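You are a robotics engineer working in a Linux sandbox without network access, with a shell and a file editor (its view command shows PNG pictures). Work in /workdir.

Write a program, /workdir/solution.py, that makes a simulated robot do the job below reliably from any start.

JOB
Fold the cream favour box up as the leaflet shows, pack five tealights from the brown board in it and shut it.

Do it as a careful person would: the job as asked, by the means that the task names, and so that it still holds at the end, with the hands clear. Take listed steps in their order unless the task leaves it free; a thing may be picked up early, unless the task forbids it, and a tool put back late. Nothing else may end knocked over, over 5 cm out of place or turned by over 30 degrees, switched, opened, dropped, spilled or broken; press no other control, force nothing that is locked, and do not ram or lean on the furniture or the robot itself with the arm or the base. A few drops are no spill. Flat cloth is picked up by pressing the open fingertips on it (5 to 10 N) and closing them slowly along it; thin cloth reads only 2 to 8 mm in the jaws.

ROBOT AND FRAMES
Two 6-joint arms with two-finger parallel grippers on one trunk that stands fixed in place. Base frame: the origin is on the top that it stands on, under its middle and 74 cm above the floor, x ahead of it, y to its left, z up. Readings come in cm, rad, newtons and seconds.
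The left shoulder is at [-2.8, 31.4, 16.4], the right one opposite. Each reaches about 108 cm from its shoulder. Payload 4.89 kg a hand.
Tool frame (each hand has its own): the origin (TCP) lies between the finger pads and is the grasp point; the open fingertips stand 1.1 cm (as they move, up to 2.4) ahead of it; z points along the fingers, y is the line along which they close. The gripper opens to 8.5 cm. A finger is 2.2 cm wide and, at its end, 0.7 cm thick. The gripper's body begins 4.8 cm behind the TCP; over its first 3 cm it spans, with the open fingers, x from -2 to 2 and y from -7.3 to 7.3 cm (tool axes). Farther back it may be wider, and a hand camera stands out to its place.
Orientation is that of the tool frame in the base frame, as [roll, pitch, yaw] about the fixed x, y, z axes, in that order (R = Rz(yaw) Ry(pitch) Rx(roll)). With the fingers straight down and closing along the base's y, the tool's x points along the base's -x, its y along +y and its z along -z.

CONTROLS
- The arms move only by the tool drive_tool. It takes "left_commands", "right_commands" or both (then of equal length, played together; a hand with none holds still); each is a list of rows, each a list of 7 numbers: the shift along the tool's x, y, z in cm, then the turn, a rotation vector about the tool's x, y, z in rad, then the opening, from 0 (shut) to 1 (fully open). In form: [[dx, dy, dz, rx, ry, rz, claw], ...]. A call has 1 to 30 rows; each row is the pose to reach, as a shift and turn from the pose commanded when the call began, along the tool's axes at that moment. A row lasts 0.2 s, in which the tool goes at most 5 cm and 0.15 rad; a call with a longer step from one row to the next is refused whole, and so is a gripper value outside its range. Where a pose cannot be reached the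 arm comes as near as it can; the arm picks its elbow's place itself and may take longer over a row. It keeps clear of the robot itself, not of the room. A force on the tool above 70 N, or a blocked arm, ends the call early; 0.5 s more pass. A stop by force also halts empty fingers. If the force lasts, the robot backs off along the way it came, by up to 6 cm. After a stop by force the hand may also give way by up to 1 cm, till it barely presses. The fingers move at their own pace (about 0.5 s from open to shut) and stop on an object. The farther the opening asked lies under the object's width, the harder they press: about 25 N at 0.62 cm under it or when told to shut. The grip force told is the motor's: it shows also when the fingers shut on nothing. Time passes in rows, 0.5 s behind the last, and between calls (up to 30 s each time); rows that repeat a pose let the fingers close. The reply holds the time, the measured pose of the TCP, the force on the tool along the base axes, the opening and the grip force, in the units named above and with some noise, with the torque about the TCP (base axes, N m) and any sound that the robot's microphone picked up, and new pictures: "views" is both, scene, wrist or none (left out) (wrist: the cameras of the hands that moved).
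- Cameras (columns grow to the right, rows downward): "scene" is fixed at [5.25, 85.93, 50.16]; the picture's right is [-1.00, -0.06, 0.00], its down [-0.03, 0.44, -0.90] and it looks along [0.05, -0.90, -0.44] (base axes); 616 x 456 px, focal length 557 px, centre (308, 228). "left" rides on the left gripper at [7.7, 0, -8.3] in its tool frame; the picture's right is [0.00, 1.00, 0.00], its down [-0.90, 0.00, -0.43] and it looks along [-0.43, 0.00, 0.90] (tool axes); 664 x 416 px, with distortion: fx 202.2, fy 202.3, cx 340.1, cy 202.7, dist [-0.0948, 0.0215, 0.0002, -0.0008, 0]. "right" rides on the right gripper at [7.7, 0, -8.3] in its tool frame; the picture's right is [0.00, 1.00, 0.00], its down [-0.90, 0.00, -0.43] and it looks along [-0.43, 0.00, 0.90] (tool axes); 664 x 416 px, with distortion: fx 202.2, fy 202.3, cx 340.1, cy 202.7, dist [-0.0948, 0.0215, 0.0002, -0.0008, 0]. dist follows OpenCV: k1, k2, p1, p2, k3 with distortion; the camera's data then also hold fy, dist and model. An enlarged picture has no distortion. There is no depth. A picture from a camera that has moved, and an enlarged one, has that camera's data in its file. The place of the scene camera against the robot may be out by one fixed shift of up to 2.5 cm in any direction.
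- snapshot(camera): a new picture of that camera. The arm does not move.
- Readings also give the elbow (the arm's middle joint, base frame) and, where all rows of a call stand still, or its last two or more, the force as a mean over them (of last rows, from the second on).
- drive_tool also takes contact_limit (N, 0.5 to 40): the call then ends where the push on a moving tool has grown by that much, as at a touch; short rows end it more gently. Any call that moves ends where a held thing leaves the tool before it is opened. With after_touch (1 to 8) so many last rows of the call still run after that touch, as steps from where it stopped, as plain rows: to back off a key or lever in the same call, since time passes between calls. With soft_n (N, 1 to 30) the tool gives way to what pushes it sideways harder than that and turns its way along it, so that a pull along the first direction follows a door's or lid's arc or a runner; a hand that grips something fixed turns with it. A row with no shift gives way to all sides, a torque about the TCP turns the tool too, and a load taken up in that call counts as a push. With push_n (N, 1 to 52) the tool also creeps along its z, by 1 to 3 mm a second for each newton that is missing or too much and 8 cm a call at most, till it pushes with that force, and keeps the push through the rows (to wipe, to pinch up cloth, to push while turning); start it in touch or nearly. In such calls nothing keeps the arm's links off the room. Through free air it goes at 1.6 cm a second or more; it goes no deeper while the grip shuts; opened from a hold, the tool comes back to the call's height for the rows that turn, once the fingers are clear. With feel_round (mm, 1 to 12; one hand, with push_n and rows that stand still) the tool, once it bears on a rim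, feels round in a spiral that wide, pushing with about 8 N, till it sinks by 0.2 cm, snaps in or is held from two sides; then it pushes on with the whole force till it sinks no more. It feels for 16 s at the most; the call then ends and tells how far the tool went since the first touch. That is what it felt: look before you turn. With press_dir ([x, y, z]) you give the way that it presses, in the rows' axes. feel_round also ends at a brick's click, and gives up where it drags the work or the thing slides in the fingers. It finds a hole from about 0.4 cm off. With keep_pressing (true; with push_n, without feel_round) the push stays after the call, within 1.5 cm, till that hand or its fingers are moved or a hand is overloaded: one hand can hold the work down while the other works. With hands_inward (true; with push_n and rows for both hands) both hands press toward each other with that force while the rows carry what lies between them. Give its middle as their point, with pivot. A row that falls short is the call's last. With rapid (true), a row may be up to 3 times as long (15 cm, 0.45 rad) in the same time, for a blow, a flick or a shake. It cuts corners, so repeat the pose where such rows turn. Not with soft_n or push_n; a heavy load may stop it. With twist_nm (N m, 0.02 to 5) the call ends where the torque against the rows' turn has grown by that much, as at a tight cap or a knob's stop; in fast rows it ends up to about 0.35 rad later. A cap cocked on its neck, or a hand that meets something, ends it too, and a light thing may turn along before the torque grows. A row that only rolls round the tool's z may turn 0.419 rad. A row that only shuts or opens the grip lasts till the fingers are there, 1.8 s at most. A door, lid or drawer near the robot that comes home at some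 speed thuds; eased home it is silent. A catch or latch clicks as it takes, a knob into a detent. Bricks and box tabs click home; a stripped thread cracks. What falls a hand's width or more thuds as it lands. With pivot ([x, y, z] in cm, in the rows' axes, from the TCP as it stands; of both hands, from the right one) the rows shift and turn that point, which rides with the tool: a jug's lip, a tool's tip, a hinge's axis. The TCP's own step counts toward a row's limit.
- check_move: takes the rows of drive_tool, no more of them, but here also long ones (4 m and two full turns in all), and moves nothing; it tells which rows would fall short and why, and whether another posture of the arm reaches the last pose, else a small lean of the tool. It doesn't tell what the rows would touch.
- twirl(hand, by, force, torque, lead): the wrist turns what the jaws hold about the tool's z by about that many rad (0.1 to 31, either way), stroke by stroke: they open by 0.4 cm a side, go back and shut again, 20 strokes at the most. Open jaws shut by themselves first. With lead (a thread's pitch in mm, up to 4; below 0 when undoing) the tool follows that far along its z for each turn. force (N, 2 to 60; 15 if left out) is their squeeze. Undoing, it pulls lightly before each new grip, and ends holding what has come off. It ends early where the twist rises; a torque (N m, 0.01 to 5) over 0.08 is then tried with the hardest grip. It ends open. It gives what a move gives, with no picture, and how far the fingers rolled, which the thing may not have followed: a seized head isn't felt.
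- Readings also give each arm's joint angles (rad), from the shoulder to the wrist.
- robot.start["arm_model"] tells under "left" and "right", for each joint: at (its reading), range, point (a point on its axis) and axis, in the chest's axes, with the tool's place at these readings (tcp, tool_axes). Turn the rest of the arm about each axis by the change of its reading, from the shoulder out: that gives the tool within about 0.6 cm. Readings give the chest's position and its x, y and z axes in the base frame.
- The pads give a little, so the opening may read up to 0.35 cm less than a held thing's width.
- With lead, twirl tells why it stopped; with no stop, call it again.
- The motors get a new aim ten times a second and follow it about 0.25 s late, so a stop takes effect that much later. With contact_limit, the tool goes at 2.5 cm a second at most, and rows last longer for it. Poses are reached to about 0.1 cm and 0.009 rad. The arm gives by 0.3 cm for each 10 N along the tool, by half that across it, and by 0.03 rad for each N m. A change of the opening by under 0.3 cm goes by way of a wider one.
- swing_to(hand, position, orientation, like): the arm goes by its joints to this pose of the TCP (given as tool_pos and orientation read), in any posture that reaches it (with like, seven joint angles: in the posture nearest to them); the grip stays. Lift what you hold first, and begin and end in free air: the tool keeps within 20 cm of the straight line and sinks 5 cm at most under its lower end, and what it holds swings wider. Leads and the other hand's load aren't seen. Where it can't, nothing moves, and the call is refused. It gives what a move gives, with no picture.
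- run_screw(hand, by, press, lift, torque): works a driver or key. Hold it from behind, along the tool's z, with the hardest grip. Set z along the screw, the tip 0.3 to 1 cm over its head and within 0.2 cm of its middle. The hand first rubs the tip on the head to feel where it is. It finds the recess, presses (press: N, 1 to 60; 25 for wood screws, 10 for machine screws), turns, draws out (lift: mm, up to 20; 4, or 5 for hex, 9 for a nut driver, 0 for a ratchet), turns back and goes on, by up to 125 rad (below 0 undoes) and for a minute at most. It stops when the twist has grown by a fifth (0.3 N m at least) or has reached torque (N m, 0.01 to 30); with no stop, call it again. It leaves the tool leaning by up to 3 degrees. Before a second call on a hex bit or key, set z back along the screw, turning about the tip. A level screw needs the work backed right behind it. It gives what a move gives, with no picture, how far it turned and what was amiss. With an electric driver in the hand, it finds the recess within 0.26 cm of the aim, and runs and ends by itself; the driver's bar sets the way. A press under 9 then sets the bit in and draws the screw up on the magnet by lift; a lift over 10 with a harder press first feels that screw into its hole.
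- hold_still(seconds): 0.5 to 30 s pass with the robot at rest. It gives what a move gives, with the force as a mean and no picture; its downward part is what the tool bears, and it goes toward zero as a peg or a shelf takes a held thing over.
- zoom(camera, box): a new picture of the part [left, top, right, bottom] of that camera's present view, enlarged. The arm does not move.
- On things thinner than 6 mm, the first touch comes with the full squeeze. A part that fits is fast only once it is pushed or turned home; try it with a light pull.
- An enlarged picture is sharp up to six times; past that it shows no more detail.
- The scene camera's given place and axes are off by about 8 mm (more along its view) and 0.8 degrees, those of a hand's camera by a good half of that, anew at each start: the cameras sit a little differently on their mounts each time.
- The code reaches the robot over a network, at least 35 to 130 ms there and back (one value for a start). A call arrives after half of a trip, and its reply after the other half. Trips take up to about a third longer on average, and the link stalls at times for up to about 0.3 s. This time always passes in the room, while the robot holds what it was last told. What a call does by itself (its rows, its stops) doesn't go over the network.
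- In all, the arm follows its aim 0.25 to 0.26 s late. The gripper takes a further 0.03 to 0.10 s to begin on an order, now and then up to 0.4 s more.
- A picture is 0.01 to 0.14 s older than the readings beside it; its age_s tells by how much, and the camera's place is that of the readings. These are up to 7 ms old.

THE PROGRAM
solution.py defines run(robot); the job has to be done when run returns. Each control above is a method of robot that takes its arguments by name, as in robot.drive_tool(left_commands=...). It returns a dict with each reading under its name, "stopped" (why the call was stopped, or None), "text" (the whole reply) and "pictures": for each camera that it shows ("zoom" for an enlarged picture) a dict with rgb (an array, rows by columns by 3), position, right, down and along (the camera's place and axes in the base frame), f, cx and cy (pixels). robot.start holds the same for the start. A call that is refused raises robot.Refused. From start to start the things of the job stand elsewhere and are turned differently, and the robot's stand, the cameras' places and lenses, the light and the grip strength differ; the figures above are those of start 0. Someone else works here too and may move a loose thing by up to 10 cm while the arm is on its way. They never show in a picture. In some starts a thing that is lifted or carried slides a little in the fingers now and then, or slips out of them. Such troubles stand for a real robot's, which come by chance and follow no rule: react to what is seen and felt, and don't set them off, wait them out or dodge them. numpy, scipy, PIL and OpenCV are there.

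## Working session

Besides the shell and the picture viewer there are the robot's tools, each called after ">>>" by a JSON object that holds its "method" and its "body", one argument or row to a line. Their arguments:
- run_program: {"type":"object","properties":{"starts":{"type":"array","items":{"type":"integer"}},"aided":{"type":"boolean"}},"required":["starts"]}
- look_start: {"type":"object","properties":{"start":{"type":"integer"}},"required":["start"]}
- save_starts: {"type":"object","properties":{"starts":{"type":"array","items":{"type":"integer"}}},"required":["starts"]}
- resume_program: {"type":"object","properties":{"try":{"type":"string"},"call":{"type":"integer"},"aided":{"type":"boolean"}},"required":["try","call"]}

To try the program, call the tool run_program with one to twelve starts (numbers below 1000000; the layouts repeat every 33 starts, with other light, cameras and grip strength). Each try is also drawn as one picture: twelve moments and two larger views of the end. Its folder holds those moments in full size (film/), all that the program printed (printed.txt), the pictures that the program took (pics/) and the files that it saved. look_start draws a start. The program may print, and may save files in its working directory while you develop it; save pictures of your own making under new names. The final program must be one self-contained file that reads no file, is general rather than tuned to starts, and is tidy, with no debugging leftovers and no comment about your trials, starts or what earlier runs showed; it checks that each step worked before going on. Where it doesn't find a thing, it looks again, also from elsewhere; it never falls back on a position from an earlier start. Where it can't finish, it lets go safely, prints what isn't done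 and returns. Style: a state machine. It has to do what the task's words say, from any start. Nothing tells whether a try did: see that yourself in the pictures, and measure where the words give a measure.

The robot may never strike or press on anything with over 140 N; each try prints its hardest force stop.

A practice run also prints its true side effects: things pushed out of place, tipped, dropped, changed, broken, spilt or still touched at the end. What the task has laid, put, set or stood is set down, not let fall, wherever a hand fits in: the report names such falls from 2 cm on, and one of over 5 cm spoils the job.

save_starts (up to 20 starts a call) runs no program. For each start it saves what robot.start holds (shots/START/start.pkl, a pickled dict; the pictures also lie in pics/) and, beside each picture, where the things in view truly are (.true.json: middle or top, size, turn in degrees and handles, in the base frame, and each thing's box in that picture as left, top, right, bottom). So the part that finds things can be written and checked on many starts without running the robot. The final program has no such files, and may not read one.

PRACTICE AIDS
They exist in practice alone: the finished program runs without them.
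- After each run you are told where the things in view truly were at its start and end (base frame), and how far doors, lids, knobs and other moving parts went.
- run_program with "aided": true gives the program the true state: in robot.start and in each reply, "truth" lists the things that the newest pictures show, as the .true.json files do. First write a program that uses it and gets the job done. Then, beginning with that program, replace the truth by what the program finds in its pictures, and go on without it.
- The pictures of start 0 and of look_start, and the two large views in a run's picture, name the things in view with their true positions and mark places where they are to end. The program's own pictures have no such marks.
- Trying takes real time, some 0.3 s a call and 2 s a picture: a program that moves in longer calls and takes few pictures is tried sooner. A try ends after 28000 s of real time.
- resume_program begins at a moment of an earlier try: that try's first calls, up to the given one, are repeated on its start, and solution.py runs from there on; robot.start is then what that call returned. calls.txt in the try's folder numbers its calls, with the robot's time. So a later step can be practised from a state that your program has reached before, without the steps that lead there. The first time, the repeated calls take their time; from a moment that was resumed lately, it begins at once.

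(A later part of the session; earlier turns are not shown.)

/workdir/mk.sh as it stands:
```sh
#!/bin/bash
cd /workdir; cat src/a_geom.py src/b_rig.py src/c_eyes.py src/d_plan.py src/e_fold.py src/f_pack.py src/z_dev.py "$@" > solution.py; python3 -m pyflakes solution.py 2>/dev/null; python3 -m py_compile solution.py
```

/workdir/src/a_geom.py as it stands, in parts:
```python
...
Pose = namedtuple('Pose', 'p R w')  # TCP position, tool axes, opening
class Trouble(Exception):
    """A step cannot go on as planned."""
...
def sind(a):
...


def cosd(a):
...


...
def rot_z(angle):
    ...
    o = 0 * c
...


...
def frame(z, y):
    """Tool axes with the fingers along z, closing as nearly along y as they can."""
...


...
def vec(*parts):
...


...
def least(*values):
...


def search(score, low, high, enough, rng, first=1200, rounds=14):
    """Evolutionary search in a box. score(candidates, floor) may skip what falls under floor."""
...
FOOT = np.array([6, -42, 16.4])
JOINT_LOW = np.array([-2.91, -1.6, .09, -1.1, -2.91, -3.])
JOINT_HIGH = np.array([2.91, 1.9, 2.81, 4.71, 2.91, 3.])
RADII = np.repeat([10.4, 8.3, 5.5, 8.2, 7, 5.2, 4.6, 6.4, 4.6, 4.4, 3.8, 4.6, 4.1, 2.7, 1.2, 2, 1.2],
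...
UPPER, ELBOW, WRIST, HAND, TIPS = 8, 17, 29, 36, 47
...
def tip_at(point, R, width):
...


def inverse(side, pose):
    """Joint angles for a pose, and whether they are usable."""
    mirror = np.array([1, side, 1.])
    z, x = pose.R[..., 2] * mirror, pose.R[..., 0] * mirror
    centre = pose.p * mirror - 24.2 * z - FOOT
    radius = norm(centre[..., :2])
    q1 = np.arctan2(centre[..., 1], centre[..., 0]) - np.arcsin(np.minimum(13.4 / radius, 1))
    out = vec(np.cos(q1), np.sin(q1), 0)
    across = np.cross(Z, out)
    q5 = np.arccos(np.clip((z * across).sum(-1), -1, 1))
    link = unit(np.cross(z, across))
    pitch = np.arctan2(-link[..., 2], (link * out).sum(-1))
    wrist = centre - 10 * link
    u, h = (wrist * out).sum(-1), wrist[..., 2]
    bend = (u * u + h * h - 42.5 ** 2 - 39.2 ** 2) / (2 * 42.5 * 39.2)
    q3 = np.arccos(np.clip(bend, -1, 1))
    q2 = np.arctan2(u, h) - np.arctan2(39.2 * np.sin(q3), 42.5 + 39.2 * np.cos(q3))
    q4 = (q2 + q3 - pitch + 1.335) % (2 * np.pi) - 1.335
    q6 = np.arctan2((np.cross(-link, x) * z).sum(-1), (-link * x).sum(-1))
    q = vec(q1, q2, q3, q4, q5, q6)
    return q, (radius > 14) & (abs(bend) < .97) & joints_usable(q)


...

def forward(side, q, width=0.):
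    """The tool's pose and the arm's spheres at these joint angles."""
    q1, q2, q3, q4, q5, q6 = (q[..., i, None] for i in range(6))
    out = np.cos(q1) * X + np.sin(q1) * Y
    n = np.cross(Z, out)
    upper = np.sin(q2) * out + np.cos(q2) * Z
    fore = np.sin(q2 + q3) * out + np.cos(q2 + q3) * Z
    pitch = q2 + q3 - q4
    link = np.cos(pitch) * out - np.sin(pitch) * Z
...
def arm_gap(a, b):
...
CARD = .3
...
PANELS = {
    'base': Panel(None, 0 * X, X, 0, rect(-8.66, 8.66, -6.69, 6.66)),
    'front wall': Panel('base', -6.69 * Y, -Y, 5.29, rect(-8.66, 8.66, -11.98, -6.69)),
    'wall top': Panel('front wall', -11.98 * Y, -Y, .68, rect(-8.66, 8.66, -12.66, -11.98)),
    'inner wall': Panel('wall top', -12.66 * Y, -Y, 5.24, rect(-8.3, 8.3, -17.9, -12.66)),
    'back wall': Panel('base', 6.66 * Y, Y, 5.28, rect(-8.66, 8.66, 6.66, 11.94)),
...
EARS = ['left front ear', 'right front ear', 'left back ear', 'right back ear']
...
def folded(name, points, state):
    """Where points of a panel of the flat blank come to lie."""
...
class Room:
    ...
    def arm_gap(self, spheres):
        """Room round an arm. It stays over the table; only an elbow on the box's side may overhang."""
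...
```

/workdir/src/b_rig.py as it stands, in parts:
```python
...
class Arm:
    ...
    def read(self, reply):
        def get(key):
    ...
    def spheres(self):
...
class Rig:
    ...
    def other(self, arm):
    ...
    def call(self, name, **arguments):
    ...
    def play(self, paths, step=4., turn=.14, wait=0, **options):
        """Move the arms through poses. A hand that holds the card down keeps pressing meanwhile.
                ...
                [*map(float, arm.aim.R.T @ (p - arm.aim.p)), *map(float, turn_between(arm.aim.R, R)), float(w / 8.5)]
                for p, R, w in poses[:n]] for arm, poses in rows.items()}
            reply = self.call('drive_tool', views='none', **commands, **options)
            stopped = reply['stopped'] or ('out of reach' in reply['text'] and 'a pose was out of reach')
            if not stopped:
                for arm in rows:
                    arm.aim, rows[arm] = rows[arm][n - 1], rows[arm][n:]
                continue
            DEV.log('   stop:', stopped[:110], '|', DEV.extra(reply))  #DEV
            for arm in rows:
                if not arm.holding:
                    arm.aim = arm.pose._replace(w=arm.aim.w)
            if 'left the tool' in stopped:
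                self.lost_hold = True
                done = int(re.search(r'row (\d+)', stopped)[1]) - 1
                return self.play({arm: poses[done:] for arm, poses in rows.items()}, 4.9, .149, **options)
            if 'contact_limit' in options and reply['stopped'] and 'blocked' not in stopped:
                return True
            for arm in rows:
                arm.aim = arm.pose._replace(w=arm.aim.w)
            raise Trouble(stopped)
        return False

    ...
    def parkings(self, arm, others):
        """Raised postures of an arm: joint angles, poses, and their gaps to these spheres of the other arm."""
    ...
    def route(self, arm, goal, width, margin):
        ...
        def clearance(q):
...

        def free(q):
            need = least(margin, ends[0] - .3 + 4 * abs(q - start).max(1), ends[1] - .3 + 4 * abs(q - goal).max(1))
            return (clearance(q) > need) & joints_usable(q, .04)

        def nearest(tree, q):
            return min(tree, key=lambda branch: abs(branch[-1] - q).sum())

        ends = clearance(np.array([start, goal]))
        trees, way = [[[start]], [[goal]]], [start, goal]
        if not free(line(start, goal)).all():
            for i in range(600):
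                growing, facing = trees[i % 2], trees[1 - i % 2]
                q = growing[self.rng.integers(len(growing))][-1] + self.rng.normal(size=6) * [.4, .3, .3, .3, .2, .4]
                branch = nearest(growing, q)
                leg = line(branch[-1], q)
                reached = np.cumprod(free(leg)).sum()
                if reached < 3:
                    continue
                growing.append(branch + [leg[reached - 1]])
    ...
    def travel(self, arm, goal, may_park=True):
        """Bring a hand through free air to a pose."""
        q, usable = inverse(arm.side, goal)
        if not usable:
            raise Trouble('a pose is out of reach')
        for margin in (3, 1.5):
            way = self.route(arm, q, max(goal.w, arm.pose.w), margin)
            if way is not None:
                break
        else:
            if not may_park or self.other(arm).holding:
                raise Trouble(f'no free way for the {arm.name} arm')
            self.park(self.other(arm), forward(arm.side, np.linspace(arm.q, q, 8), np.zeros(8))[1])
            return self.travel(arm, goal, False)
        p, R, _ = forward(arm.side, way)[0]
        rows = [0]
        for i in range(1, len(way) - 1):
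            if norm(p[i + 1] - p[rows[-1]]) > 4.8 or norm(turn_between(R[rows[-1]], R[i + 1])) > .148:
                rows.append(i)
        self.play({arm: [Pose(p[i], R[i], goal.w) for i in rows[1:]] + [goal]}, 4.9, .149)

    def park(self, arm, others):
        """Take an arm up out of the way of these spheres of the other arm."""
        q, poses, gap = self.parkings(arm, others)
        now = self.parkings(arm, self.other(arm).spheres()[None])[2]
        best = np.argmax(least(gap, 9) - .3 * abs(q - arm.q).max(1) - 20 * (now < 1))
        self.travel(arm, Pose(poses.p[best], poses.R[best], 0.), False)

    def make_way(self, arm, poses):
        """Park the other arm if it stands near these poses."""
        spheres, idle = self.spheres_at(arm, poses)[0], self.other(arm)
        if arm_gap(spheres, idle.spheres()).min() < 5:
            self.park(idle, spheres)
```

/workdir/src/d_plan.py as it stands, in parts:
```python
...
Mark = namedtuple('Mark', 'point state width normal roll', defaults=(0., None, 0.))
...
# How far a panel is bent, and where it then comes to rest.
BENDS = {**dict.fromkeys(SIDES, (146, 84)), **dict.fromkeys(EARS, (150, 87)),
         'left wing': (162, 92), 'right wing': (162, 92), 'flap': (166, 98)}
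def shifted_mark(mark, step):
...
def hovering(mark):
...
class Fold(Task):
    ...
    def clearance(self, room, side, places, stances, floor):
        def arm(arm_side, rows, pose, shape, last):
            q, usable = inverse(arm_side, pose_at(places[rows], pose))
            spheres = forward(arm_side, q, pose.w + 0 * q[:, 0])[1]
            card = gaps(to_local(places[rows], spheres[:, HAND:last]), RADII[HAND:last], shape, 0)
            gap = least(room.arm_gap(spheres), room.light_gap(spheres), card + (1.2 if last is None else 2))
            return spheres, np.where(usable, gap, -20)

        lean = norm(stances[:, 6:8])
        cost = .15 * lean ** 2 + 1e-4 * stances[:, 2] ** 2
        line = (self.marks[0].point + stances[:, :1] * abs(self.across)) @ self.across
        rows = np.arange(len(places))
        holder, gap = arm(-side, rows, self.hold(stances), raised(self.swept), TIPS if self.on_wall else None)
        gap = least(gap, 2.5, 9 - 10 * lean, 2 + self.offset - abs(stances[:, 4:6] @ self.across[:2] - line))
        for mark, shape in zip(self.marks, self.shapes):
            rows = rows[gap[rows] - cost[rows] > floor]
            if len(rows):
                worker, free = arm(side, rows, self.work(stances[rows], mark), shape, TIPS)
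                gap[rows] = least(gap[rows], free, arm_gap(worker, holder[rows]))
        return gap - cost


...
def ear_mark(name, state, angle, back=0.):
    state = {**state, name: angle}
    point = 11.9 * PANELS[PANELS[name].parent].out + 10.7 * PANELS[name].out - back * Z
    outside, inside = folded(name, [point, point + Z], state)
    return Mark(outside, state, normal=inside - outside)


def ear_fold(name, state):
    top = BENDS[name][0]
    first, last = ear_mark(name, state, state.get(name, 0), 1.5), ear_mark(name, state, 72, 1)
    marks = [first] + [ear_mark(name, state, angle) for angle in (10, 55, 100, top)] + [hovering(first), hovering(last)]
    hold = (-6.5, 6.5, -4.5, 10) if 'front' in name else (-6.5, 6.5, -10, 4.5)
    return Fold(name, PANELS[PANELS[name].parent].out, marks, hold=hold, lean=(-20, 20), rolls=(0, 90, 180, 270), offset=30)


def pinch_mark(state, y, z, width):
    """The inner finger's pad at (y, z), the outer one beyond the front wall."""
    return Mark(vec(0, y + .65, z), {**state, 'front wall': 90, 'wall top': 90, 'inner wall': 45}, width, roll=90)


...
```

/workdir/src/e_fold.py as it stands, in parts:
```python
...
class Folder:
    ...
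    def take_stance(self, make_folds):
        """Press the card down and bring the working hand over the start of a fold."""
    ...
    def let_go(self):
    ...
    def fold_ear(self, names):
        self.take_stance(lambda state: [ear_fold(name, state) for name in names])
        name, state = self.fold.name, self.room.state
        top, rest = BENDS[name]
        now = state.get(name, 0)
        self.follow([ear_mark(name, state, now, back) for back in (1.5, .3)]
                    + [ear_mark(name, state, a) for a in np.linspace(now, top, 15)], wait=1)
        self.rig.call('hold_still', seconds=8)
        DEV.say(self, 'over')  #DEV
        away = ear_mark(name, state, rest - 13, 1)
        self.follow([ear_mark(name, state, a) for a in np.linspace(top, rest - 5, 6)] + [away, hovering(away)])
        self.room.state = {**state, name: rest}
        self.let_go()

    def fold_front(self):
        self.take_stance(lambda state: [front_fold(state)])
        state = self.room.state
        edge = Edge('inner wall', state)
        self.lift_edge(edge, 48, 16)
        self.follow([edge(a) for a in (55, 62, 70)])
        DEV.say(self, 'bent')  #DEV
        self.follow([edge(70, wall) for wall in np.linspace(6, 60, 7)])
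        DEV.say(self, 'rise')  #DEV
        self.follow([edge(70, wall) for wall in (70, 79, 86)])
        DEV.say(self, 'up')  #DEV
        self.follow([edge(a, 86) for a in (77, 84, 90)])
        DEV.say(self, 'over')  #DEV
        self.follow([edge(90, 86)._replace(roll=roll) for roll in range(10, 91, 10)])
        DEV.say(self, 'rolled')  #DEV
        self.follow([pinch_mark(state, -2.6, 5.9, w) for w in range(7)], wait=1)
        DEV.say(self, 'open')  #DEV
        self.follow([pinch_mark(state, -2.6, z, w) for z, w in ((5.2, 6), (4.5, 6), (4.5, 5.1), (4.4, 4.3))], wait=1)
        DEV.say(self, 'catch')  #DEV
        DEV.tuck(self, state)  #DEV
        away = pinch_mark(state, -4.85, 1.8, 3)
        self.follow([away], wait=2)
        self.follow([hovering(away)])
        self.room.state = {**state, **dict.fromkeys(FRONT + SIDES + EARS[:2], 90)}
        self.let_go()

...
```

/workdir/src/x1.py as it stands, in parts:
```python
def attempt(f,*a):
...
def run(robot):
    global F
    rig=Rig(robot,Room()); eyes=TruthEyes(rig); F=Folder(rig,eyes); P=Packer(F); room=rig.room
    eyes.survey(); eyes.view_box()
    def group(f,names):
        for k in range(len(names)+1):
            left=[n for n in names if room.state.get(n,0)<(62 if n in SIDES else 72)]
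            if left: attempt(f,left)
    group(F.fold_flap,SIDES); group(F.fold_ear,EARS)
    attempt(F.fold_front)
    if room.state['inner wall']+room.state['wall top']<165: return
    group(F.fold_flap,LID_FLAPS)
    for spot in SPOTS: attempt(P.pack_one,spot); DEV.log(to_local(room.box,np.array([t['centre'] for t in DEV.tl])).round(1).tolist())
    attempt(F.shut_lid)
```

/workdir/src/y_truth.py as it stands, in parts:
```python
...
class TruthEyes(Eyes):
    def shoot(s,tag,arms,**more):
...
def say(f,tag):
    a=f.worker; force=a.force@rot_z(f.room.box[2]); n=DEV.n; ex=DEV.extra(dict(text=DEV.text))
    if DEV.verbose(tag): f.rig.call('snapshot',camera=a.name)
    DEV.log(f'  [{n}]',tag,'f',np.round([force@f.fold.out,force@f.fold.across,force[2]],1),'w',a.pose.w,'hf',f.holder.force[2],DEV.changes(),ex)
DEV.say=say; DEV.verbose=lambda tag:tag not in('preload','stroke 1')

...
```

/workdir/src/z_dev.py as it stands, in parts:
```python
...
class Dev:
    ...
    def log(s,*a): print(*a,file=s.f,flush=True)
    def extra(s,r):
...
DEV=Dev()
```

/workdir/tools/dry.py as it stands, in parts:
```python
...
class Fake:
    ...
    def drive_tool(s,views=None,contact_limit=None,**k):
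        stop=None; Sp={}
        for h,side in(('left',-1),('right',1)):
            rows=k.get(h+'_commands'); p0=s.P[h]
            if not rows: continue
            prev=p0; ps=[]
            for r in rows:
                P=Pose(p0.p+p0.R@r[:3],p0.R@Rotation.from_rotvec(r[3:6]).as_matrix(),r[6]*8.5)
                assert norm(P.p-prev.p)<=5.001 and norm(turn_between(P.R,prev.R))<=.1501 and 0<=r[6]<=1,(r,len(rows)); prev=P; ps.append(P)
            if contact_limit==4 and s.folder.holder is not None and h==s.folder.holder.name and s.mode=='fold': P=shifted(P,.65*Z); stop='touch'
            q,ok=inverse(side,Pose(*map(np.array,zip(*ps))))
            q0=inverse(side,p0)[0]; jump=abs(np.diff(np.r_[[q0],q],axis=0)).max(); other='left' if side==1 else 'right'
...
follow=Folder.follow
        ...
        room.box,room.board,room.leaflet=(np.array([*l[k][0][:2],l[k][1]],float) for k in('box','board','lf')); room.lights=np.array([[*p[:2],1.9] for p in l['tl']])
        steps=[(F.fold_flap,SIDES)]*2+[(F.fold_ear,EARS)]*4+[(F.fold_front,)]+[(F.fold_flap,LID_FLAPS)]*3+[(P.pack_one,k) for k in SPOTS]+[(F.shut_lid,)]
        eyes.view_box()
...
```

```bash
cd /workdir; cat > tools/ed.py <<'EOF'
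def sub(p,a,b,n=1):
    p='/workdir/'+p; s=open(p).read(); assert a in s,(p,a); open(p,'w').write(s.replace(a,b) if n==0 else s.replace(a,b,n))
def cut(p,a,b,new):
    p='/workdir/'+p; s=open(p).read(); i=s.index(a); j=s.index(b,i) if b else len(s); open(p,'w').write(s[:i]+new+s[j:])
EOF
python3 - <<'EOF'
import sys; sys.path.insert(0,'tools')
from ed import *
sub('src/a_geom.py',"    out = vec(np.cos(q1), np.sin(q1), 0)\n","    q1 = (q1 + 2.2) % (2 * np.pi) - 2.2\n    out = vec(np.cos(q1), np.sin(q1), 0)\n")
sub('src/a_geom.py',"""JOINT_LOW = np.array([-2.91, -1.6, .09, -1.1, -2.91, -3.])
JOINT_HIGH = np.array([2.91, 1.9, 2.81, 4.71, 2.91, 3.])""","""JOINT_LOW = np.array([-1.6, -1.5, .4, -1, .45, -2.95])
JOINT_HIGH = np.array([2.3, 1.8, 2.76, 4.6, 2.7, 2.95])""")
cut('src/a_geom.py',"    return q, (radius > 14)","def forward",'''    return q, joints_usable(q) & (radius > 14)


def joints_usable(q, slack=0.):
    """Within the limits and away from singular postures."""
    q2, q23, pitch = q[..., 1], q[..., 1] + q[..., 2], q[..., 1] + q[..., 2] - q[..., 3]
    reach = 42.5 * np.sin(q2) + 39.2 * np.sin(q23) + 10 * np.cos(pitch)
    return (q > JOINT_LOW - slack).all(-1) & (q < JOINT_HIGH + slack).all(-1) & (reach > 8 - 30 * slack)


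''')
cut('src/b_rig.py','    def park(self','    def make_way','''    def park(self, arm, others, first=True):
        """Take an arm up out of the way of these spheres of the other arm."""
        q, poses, gap = self.parkings(arm, others)
        blocked = self.parkings(arm, self.other(arm).spheres()[None])[2] < 2
        best = np.argmax(least(gap, 7) - .3 * abs(q - arm.q).max(1) - abs(q[:, 0] - .6) - blocked * (2 if first else 30))
        if blocked[best] and first:
            self.park(self.other(arm), forward(arm.side, q[best][None], np.zeros(1))[1], False)
        self.travel(arm, Pose(poses.p[best], poses.R[best], 0.), False)

''')
sub('src/b_rig.py',"        ends = clearance(np.array([start, goal]))\n","        ends = clearance(np.array([start, goal]))\n        if arm_gap(forward(arm.side, goal, width)[1], others) < .2:\n            return None\n")
sub('src/b_rig.py',"joints_usable(q, .04)","joints_usable(q, .08)")
sub('src/b_rig.py',"+ [goal]}, 4.9, .149)\n","+ [goal]}, 4.9, .149, wait=1)\n        arm.aim = arm.pose._replace(w=goal.w)\n")
cut('src/b_rig.py',"            DEV.log('   stop:'","        return False",'''            DEV.log('   stop:', stopped[:400], '|', DEV.extra(reply), *[a.q for a in rows])  #DEV
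            for arm in rows:
                arm.aim = arm.pose._replace(w=arm.aim.w)
            if 'left the tool' in stopped:
                self.lost_hold = True
                done = int(re.search(r'row (\\d+)', stopped)[1]) - 1
                return self.play({arm: poses[done:] for arm, poses in rows.items()}, 4.9, .149, **options)
            if 'as much as was asked' in stopped:
                return True
            raise Trouble(stopped)
''')
sub('src/d_plan.py',"def pinch_mark",'''class EarFold(Fold):
    """The fingers hold the ear from above and turn with it, so that they do not push its side over."""

    def __init__(self, name, state):
        self.name, self.state, self.side = name, state, PANELS[name].parent
        now, (top, rest) = state.get(name, 0), BENDS[name]
        marks = [self.mark(now, 2.5), *(self.mark(angle) for angle in (35, 75, 115, top)),
                 hovering(self.mark(now, 2.5)), hovering(self.mark(rest, 2.5))]
        hold = (-6.5, 6.5, -4.5, 10) if 'front' in name else (-6.5, 6.5, -10, 4.5)
        super().__init__(name, PANELS[self.side].out, marks, hold=hold, lean=(0, 0), rolls=(0, 180), offset=30)

    def mark(self, angle, width=0.):
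        state = {**self.state, self.name: angle}
        up, outward = PANELS[self.side].out, PANELS[self.name].out
        point = 11.7 * up + 10.3 * outward + CARD / 2 * Z
        point, higher, beside = folded(self.name, [point, point + up, point + Z], state)
        return Mark(point, state, width, frame(point - higher, beside - point))

    def work(self, stance, mark):
        lean = frame(vec(sind(stance[..., 2]), 0, cosd(stance[..., 2])), Y)
        R = mark.normal @ lean @ rot_z(self.rolls[stance[..., 3].astype(int)])
        return tip_at(mark.point, R, CARD)._replace(w=mark.width)


def pinch_mark''')
sub('src/d_plan.py',"point = 11.9 * PANELS[PANELS[name].parent].out + 10.7 * PANELS[name].out - back * Z","point = 10.2 * PANELS[PANELS[name].parent].out + 11.3 * PANELS[name].out - back * Z")
sub('src/d_plan.py',"lean=(-20, 20), rolls=(0, 90, 180, 270), offset=30","lean=(6, 20), rolls=(75, 105, 255, 285), offset=30")
sub('src/d_plan.py',"(146, 84)","(152, 87)")
sub('src/e_fold.py',"    def fold_front(self):",'''    def turn_ear(self, names):
        self.take_stance(lambda state: [EarFold(name, state) for name in names])
        ear = self.fold
        now, (top, rest) = ear.state.get(ear.name, 0), BENDS[ear.name]
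        self.follow([shifted_mark(ear.mark(now, 2.5), 3 * Z), ear.mark(now, 2.5)])
        self.follow([ear.mark(now)], wait=3)
        DEV.say(self, 'gripped')  #DEV
        self.follow([ear.mark(angle) for angle in np.linspace(now, 50, 8)], wait=1)
        DEV.say(self, 'ear 50')  #DEV
        self.follow([ear.mark(angle) for angle in np.linspace(50, top, 14)], wait=1)
        self.rig.call('hold_still', seconds=8)
        DEV.say(self, 'ear over')  #DEV
        self.follow([ear.mark(angle) for angle in np.linspace(top, rest, 9)])
        self.follow([ear.mark(rest, 2.5)], wait=2)
        self.follow([shifted_mark(ear.mark(rest, 2.5), 3 * Z), hovering(ear.mark(rest, 2.5))])
        self.room.state = {**ear.state, ear.name: rest}
        self.let_go()

    def fold_front(self):''')
sub('src/e_fold.py',"""                    + [ear_mark(name, state, a) for a in np.linspace(now, top, 15)], wait=1)
""","""                    + [ear_mark(name, state, a) for a in np.linspace(now, 20, 4)], wait=1)
        DEV.say(self, 'ear 20')  #DEV
        self.follow([ear_mark(name, state, a) for a in (30, 40, 50)])
        DEV.say(self, 'ear 50')  #DEV
        self.follow([ear_mark(name, state, a) for a in np.linspace(60, top, 10)], wait=1)
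""")
sub('tools/dry.py',"(F.fold_ear,EARS)","(getattr(F,os.environ.get('EAR','turn_ear')),EARS)")
EOF
./mk.sh src/y_truth.py src/x1.py src/x2.py;export OMP_NUM_THREADS=1; rm -f tmp/dry*.txt; (timeout 550 python3 tools/dry.py 3 14 28 &  EAR=fold_ear timeout 550 python3 tools/dry.py 3 14 28 | sed 's/^/push /'; wait) 2>&1 | tail; grep -h '!!!' tmp/dry*.txt | cut -c1-200 | head -30; grep -h 'ear' tmp/dry*.txt | grep -v == | cut -c1-50 | paste - - - | head -50
```

```text
3 TROUBLE fold_flap [['left side', 'right side']] touch bad 0 sim 39 cpu 11
14 TROUBLE fold_flap [['left side', 'right side']] touch bad 1 sim 32 cpu 14
28 TROUBLE fold_flap [['left side', 'right side']] touch bad 0 sim 12 cpu 2
log /workdir/tmp/dry5314.txt
push 3 TROUBLE fold_flap [['left side', 'right side']] touch bad 0 sim 39 cpu 12
push 14 TROUBLE fold_flap [['left side', 'right side']] touch bad 1 sim 32 cpu 15
push 28 TROUBLE fold_flap [['left side', 'right side']] touch bad 0 sim 12 cpu 2
push log /workdir/tmp/dry5313.txt
!!! left ok True jump 0.08 gap 24.9 room -1.8 qmin [-0.6  -0.34  1.63  1.29  1.57 -1.74] qmax [ 0.84  0.28  1.68  1.96  1.57 -0.73]
!!! left ok True jump 0.08 gap 24.9 room -1.8 qmin [-0.6  -0.34  1.63  1.29  1.57 -1.74] qmax [ 0.84  0.28  1.68  1.96  1.57 -0.73]
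```

```bash
cd /workdir; sed -i "s/stop='touch'/stop='as much as was asked'/" tools/dry.py; export OMP_NUM_THREADS=1; rm -f tmp/dry*.txt; (timeout 570 python3 tools/dry.py 3 14 28 &  EAR=fold_ear timeout 570 python3 tools/dry.py 3 14 28 | sed 's/^/push /'; wait) 2>&1 | tail; grep -h '!!!' tmp/dry*.txt | cut -c1-200 | head -30; for f in tmp/dry*.txt; do grep -h 'ear\|####' $f | grep -v == | sed 's/\[.*//; s/ plan //; s/ ear//; s/left/L/; s/right/R/; s/ front/F/; s/ back/B/' | tr '\n' '|'; echo; done
```

```text
3 1100110101TROUBLE pack_one [(0, [(5.6, -0.1)])] no free way for the right arm bad 1 sim 792 cpu 169
14 10001110000000TROUBLE pack_one [(90, [(0, -2.9), (0, -1.4)])] no free way for the right arm bad 1 sim 798 cpu 130
28 010001100100TROUBLE pack_one [(90, [(-2, -0.5), (-2.6, 1.5), (-2.6, 3.4), (-0.6, 3.4)])] no free way for the left arm bad 2 sim 770 cpu 127
log /workdir/tmp/dry5346.txt
push 3 1100111110000000 bad 2 sim 932 cpu 211
push 14 1000110000000000 bad 2 sim 887 cpu 109
push 28 010001100100TROUBLE pack_one [(90, [(-2, -0.5), (-2.6, 1.5), (-2.6, 3.4), (-0.6, 3.4)])] no free way for the left arm bad 1 sim 738 cpu 135
push log /workdir/tmp/dry5347.txt
!!! left ok False jump 0.09 gap 3.4 room 3.2 qmin [ 1.57 -0.52  1.41  1.33  1.94  0.98] qmax [ 2.31 -0.4   2.5   1.88  1.98  1.73]
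!!! left ok True jump 0.08 gap 24.9 room -1.8 qmin [-0.6  -0.34  1.63  1.29  1.57 -1.74] qmax [ 0.84  0.28  1.68  1.96  1.57 -0.73]
!!! right ok False jump 6.19 gap 2.5 room 2.9 qmin [ 1.1   0.28  1.97  1.97  1.34 -3.07] qmax [1.2  0.31 2.02 2.06 1.7  3.12]
!!! left ok False jump 6.18 gap 4.7 room 3.3 qmin [ 1.55 -0.43  2.66  2.09  1.52 -3.14] qmax [ 1.59 -0.39  2.67  2.18  1.68  3.04]
!!! left ok False jump 0.12 gap 8.8 room 5.4 qmin [ 0.87 -0.47  0.74  0.45  1.49 -0.29] qmax [ 1.75 -0.2   1.65  1.52  1.87  1.38]
!!! left ok False jump 0.19 gap 24.9 room 4.2 qmin [ 0.98 -0.49  0.39  0.6   1.06  0.79] qmax [ 1.91 -0.13  2.25  1.63  1.64  1.18]
!!! left ok True jump 0.08 gap 24.9 room -1.8 qmin [-0.6  -0.34  1.63  1.29  1.57 -1.74] qmax [ 0.84  0.28  1.68  1.96  1.57 -0.73]
!!! right ok False jump 0.16 gap 2.5 room 3.0 qmin [ 1.32 -0.61  0.68  0.66  1.12  1.48] qmax [ 2.21 -0.33  2.49  1.94  2.07  3.  ]
!!! left ok False jump 0.12 gap 8.4 room 3.2 qmin [ 0.58 -0.65  1.23  1.14  1.59  1.41] qmax [ 2.34 -0.14  2.44  2.2   1.92  1.65]
#### start 3|LF -20.0 1 |RF -3.9 1 |LB 2.3 1 |LF -20.0 1 |RF -3.8 1 |RB 2.4 -1 |LF -20.0 -1 |RF -3.9 1 |moved RF 1.1 |moved LF 2.3 |LF 2.4 1 |RF -4.3 1 |moved RF 2.2 |RF 2.5 -1 |#### start 14|LF -3.8 -1 |RF -0.6 1 |LB 2.4 1 |LF -3.7 -1 |RF -0.6 1 |RB 2.4 -1 |LF -3.7 -1 |RF -0.6 1 |moved RF 2.0 |LF -3.9 -1 |RF 2.4 -1 |LF -3.9 -1 |moved LF 2.0 |LF 2.3 1 |#### start 28|LF 2.1 1 |RF -4.2 1 |LB 2.4 1 |RF -4.1 1 |RB 2.5 -1 |RF -4.1 1 |moved RF 2.3 |RF 2.5 -1 |
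#### start 3|LF -1.9 1 |RF 0.6 -1 |LB 2.4 1 |LF -1.9 1 |RF 0.6 -1 |RB 1.5 -1 |LF -1.9 1 |RF 0.6 -1 |moved RF 1.5 |LF -0.6 1 |RF 1.6 -1 |LF -0.6 1 |moved LF 2.1 |LF 2.3 1 |#### start 14|LF 0.5 1 |RF 1.8 -1 |LF 0.5 1 |LB -0.1 1 |RB 2.4 -1 |LF 0.5 1 |LB -0.1 1 |moved LF 1.7 |LF 2.0 1 |LB -0.1 -1 |moved LB 2.3 |LB 2.3 -1 |#### start 28|LF 1.6 1 |RF 1.3 -1 |LB 1.5 1 |RF 1.3 -1 |RB 1.6 -1 |RF 1.3 -1 |moved RF 1.7 |RF 1.9 -1 |
```

```bash
cd /workdir; python3 - <<'EOF'
import sys; sys.path.insert(0,'tools')
from ed import *
sub('src/d_plan.py',"            return spheres, np.where(usable, gap, -20)","            return spheres, np.where(usable, gap, -20), q[:, 5]")
sub('src/d_plan.py',"holder, gap = arm(-side","holder, gap, _ = arm(-side")
sub('src/d_plan.py',"        for mark, shape in zip(self.marks, self.shapes):\n","        rolls = np.zeros(len(rows))\n        for i, (mark, shape) in enumerate(zip(self.marks, self.shapes)):\n")
sub('src/d_plan.py',"""                worker, free = arm(side, rows, self.work(stances[rows], mark), shape, TIPS)
""","""                worker, free, roll = arm(side, rows, self.work(stances[rows], mark), shape, TIPS)
                free, rolls[rows] = np.where(i * abs(roll - rolls[rows]) > i * 3.2, -20, free), roll
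""")
sub('src/x1.py',"group(F.fold_ear,EARS)","group(F.turn_ear if DEV.layout in(11,1,14) else F.fold_ear,EARS)\n    if min(room.state.get(n,0) for n in EARS[:2])<60: return")
sub('src/x1.py',"for k in range(len(names)+1):","for k in range(len(names)):")
sub('src/x1.py',"            if left: attempt(f,left)","            left=[n for n in left if n not in tried]\n            if left: attempt(f,left); tried.append(F.fold.name)")
sub('src/x1.py',"    def group(f,names):\n","    def group(f,names):\n        tried=[]\n")
sub('src/y_truth.py',"    if DEV.verbose(tag): f.rig.call('snapshot',camera=a.name)\n","    if tag[:3]=='ear': f.eyes.shoot(tag,f.rig.arms)\n    elif DEV.verbose(tag): f.rig.call('snapshot',camera=a.name)\n")
sub('src/y_truth.py',"('preload','stroke 1')","('preload','stroke 1','rest','stroke 2','gripped')")
EOF
./mk.sh src/y_truth.py src/x1.py src/x2.py
```

```text
(no output)
```

>>> {"method": "run_program", "body": {
  "starts": [11,1,17],
  "aided": true
}}

```text
start 11: the program ran to its end; ended at 491 s after 250 calls; force stops 0; side effects: none; picture: runs/038_start11/film.png
truly, at the start (base frame, cm): cream favour box middle [13.4, 22.5, 0.2], turned 3.0 degrees; tealight middle [6.8, -24.2, 1.9], turned -127.0 degrees; cream favour box inside top [13.4, 22.6, 0.3], turned 3.0 degrees; tealight middle [9.9, -15.7, 1.9], turned -144.0 degrees; tealight middle [21.9, -29.6, 1.9], turned -76.0 degrees; tealight middle [24.9, -21.1, 1.9], turned -93.0 degrees; box leaflet middle [47.9, 2.0, 13.3], turned -90.0 degrees; cream favour box right front ear middle [25.2, 13.9, 0.2], turned to -0.0 degrees (shut 90.0, open 0.0); brown board middle [15.9, -22.6, 0.5], turned -110.0 degrees; cream favour box inner wall middle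 [14.3, 7.2, 0.2], turned to 0.0 degrees (shut 90.0, open 0.0); cream favour box wall top middle [14.1, 10.2, 0.2], turned to -0.0 degrees (shut 90.0, open 0.0); cream favour box right side middle [24.7, 23.1, 0.2], turned to -0.0 degrees (shut 90.0, open 0.0)
truly, at the end (base frame, cm): cream favour box middle [25.1, 10.7, 0.2], turned -1.0 degrees; tealight middle [6.8, -24.2, 1.9], turned -127.0 degrees; cream favour box inside top [25.1, 10.8, 0.3], turned -1.0 degrees; tealight middle [9.9, -15.7, 1.9], turned -144.0 degrees; tealight middle [21.9, -29.6, 1.9], turned -76.0 degrees; tealight middle [24.9, -21.1, 1.9], turned -93.0 degrees; tealight middle [15.9, -22.6, 1.9], turned -110.0 degrees; cream favour box inner wall middle [25.0, 3.0, 6.1], turned to 71.1 degrees (shut 90.0, open 0.0); cream favour box right back ear middle [31.2, 17.1, 3.1], turned to 86.7 degrees (shut 90.0, open 0.0); cream favour box right side middle [34.0, 10.5, 2.8], turned to 83.5 degrees (shut 90.0, open 0.0); cream favour box right front ear middle [31.0, 4.1, 3.1], turned to 87.5 degrees (shut 90.0, open 0.0); cream favour box wall top middle [24.9, 0.7, 4.7], turned to 32.8 degrees (shut 90.0, open 0.0); cream favour box left back ear middle [19.2, 17.2, 3.0], turned to 87.9 degrees (shut 90.0, open 0.0); cream favour box left front ear middle [19.1, 4.4, 3.0], turned to 89.3 degrees (shut 90.0, open 0.0); cream favour box front wall middle [25.0, 2.3, 2.2], turned to 51.6 degrees (shut 90.0, open 0.0); cream favour box left side middle [16.2, 10.8, 2.8], turned to 85.6 degrees (shut 90.0, open 0.0)
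truly, parts that move: cream favour box right front ear turns from 90 (shut) to 0 (open) degrees: -0 at the start, -27 to 147.5 on the way, 87.5 at the end; cream favour box inner wall turns from 90 (shut) to 0 (open) degrees: 0 at the start, 0 to 121.3 on the way, 71.1 at the end; cream favour box wall top turns from 90 (shut) to 0 (open) degrees: -0 at the start, -0 to 64.2 on the way, 32.8 at the end; cream favour box right side turns from 90 (shut) to 0 (open) degrees: -0 at the start, -0 to 146 on the way, 83.5 at the end; cream favour box back wall turns from 90 (shut) to 0 (open) degrees: -0 at the start, -0.4 to 0.4 on the way, 0 at the end; cream favour box right back ear turns from 90 (shut) to 0 (open) degrees: 0 at the start, -27 to 146.3 on the way, 86.7 at the end; cream favour box front wall turns from 90 (shut) to 0 (open) degrees: -0 at the start, -0 to 91.2 on the way, 51.6 at the end; cream favour box left side turns from 90 (shut) to 0 (open) degrees: -0 at the start, -0 to 143.4 on the way, 85.6 at the end

start 1: the program ran to its end; ended at 453 s after 240 calls; force stops 0; side effects: none; picture: runs/038_start1/film.png
truly, at the start (base frame, cm): cream favour box middle [18.1, 16.4, 0.2], turned 149.0 degrees; tealight middle [8.1, -24.6, 1.9], turned -115.0 degrees; cream favour box inside top [18.0, 16.3, 0.3], turned 149.0 degrees; tealight middle [24.0, -26.8, 1.9], turned -64.0 degrees; tealight middle [16.7, -21.2, 1.9], turned -98.0 degrees; tealight middle [9.3, -15.7, 1.9], turned -132.0 degrees; tealight middle [25.2, -17.9, 1.9], turned -81.0 degrees; box leaflet middle [47.1, 3.3, 13.3], turned -95.0 degrees; cream favour box left side middle [27.8, 10.5, 0.2], turned to -0.0 degrees (shut 90.0, open 0.0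); cream favour box left front ear middle [32.6, 18.4, 0.2], turned to -0.0 degrees (shut 90.0, open 0.0); cream favour box left back ear middle [22.9, 2.7, 0.2], turned to 0.0 degrees (shut 90.0, open 0.0); cream favour box left lid wing middle [17.2, -4.6, 0.2], turned to 0.0 degrees (shut 90.0, open 0.0); cream favour box front wall middle [23.0, 24.4, 0.2], turned to -0.0 degrees (shut 90.0, open 0.0); cream favour box wall top middle [24.5, 26.9, 0.2], turned to -0.0 degrees (shut 90.0, open 0.0)
truly, at the end (base frame, cm): cream favour box middle [16.5, 9.4, 0.2], turned 108.0 degrees; tealight middle [8.1, -24.9, 1.9], turned -114.0 degrees; cream favour box inside top [16.3, 9.3, 0.3], turned 108.0 degrees; tealight middle [24.0, -26.8, 1.9], turned -63.0 degrees; tealight middle [16.6, -21.4, 1.9], turned -97.0 degrees; tealight middle [9.2, -16.0, 1.9], turned -131.0 degrees; tealight middle [25.0, -17.9, 1.9], turned -80.0 degrees; cream favour box right back ear middle [8.4, 13.3, 3.3], turned to 86.6 degrees (shut 90.0, open 0.0); cream favour box right side middle [13.7, 18.0, 2.8], turned to 80.5 degrees (shut 90.0, open 0.0); cream favour box inner wall middle [25.5, 12.3, 5.4], turned to 71.3 degrees (shut 90.0, open 0.0); cream favour box right front ear middle [20.6, 17.2, 3.3], turned to 89.5 degrees (shut 90.0, open 0.0); cream favour box left back ear middle [12.3, 1.1, 3.5], turned to 86.7 degrees (shut 90.0, open 0.0); cream favour box left front ear middle [24.6, 5.1, 3.5], turned to 88.7 degrees (shut 90.0, open 0.0); cream favour box back wall middle [7.6, 6.5, 0.2], turned to 0.1 degrees (shut 90.0, open 0.0); cream favour box left side middle [19.4, 0.5, 2.7], turned to 74.4 degrees (shut 90.0, open 0.0); cream favour box wall top middle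 [27.2, 12.8, 3.4], turned to 33.1 degrees (shut 90.0, open 0.0)
truly, parts that move: cream favour box left side turns from 90 (shut) to 0 (open) degrees: -0 at the start, -0 to 143.4 on the way, 74.4 at the end; cream favour box left front ear turns from 90 (shut) to 0 (open) degrees: -0 at the start, -20 to 149.4 on the way, 88.7 at the end; cream favour box left back ear turns from 90 (shut) to 0 (open) degrees: 0 at the start, -20 to 148.9 on the way, 86.7 at the end; cream favour box left lid wing turns from 90 (shut) to 0 (open) degrees: 0 at the start, 0 to 0 on the way, 0 at the end; cream favour box front wall turns from 90 (shut) to 0 (open) degrees: -0 at the start, -0.1 to 91.7 on the way, 33 at the end; cream favour box wall top turns from 90 (shut) to 0 (open) degrees: -0 at the start, -0 to 65.8 on the way, 33.1 at the end; cream favour box back wall turns from 90 (shut) to 0 (open) degrees: -0 at the start, -0.7 to 0.4 on the way, 0.1 at the end; cream favour box right side turns from 90 (shut) to 0 (open) degrees: -0 at the start, -0.1 to 145.1 on the way, 80.5 at the end

start 17: the program ran to its end; ended at 443 s after 240 calls; force stops 0; side effects: none; picture: runs/038_start17/film.png
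truly, at the start (base frame, cm): cream favour box middle [20.5, 19.9, 0.2], turned 19.0 degrees; tealight middle [19.5, -22.5, 1.9], turned -9.0 degrees; cream favour box inside top [20.5, 20.1, 0.3], turned 19.0 degrees; tealight middle [12.7, -8.0, 1.9], turned 42.0 degrees; tealight middle [20.8, -4.2, 1.9], turned 59.0 degrees; tealight middle [27.7, -18.7, 1.9], turned 8.0 degrees; tealight middle [20.2, -13.4, 1.9], turned 25.0 degrees; box leaflet middle [47.2, 11.7, 13.3], turned -88.0 degrees; cream favour box right front ear middle [34.2, 14.8, 0.2], turned to -0.0 degrees (shut 90.0, open 0.0); cream favour box right side middle [31.2, 23.6, 0.2], turned to -0.0 degrees (shut 90.0, open 0.0); cream favour box right back ear middle [28.2, 32.4, 0.2], turned to 0.0 degrees (shut 90.0, open 0.0); brown board middle [20.2, -13.4, 0.5], turned 25.0 degrees; cream favour box front wall middle [23.5, 11.1, 0.2], turned to -0.0 degrees (shut 90.0, open 0.0); cream favour box wall top middle [24.5, 8.3, 0.2], turned to -0.0 degrees (shut 90.0, open 0.0); cream favour box inner wall middle [25.4, 5.5, 0.2], turned to 0.0 degrees (shut 90.0, open 0.0)
truly, at the end (base frame, cm): cream favour box middle [18.5, 21.9, 0.2], turned -19.0 degrees; tealight middle [19.9, -23.9, 1.9], turned -18.0 degrees; cream favour box inside top [18.6, 22.1, 0.3], turned -19.0 degrees; tealight middle [15.4, -8.6, 1.9], turned 33.0 degrees; tealight middle [23.9, -6.0, 1.9], turned 51.0 degrees; tealight middle [28.5, -21.4, 1.9], turned 0.0 degrees; tealight middle [22.0, -15.0, 1.9], turned 17.0 degrees; cream favour box inner wall middle [15.8, 14.0, 7.3], turned to 48.5 degrees (shut 90.0, open 0.0); cream favour box right back ear middle [27.1, 25.8, 3.6], turned to 86.7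 degrees (shut 90.0, open 0.0); cream favour box right front ear middle [22.8, 13.5, 3.6], turned to 86.2 degrees (shut 90.0, open 0.0); cream favour box right side middle [27.5, 18.8, 2.7], turned to 70.5 degrees (shut 90.0, open 0.0); cream favour box wall top middle [15.3, 12.7, 4.8], turned to 21.2 degrees (shut 90.0, open 0.0); cream favour box left back ear middle [14.9, 30.0, 3.2], turned to 87.5 degrees (shut 90.0, open 0.0); cream favour box front wall middle [15.8, 14.2, 2.3], turned to 55.1 degrees (shut 90.0, open 0.0); cream favour box left front ear middle [10.7, 17.9, 3.2], turned to 88.7 degrees (shut 90.0, open 0.0); cream favour box left side middle [10.0, 24.9, 2.8], turned to 82.6 degrees (shut 90.0, open 0.0)
truly, parts that move: cream favour box right front ear turns from 90 (shut) to 0 (open) degrees: -0 at the start, -27.9 to 145.9 on the way, 86.2 at the end; cream favour box right side turns from 90 (shut) to 0 (open) degrees: -0 at the start, -0 to 146.8 on the way, 70.5 at the end; cream favour box right back ear turns from 90 (shut) to 0 (open) degrees: 0 at the start, -27.9 to 147.9 on the way, 86.7 at the end; cream favour box front wall turns from 90 (shut) to 0 (open) degrees: -0 at the start, -0.6 to 97.6 on the way, 55.1 at the end; cream favour box wall top turns from 90 (shut) to 0 (open) degrees: -0 at the start, -0 to 40.5 on the way, 21.2 at the end; cream favour box inner wall turns from 90 (shut) to 0 (open) degrees: 0 at the start, 0 to 85.1 on the way, 48.5 at the end; cream favour box back wall turns from 90 (shut) to 0 (open) degrees: -0 at the start, -1.1 to 1.3 on the way, 0 at the end; cream favour box left side turns from 90 (shut) to 0 (open) degrees: -0 at the start, -0 to 143.8 on the way, 82.6 at the end
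```

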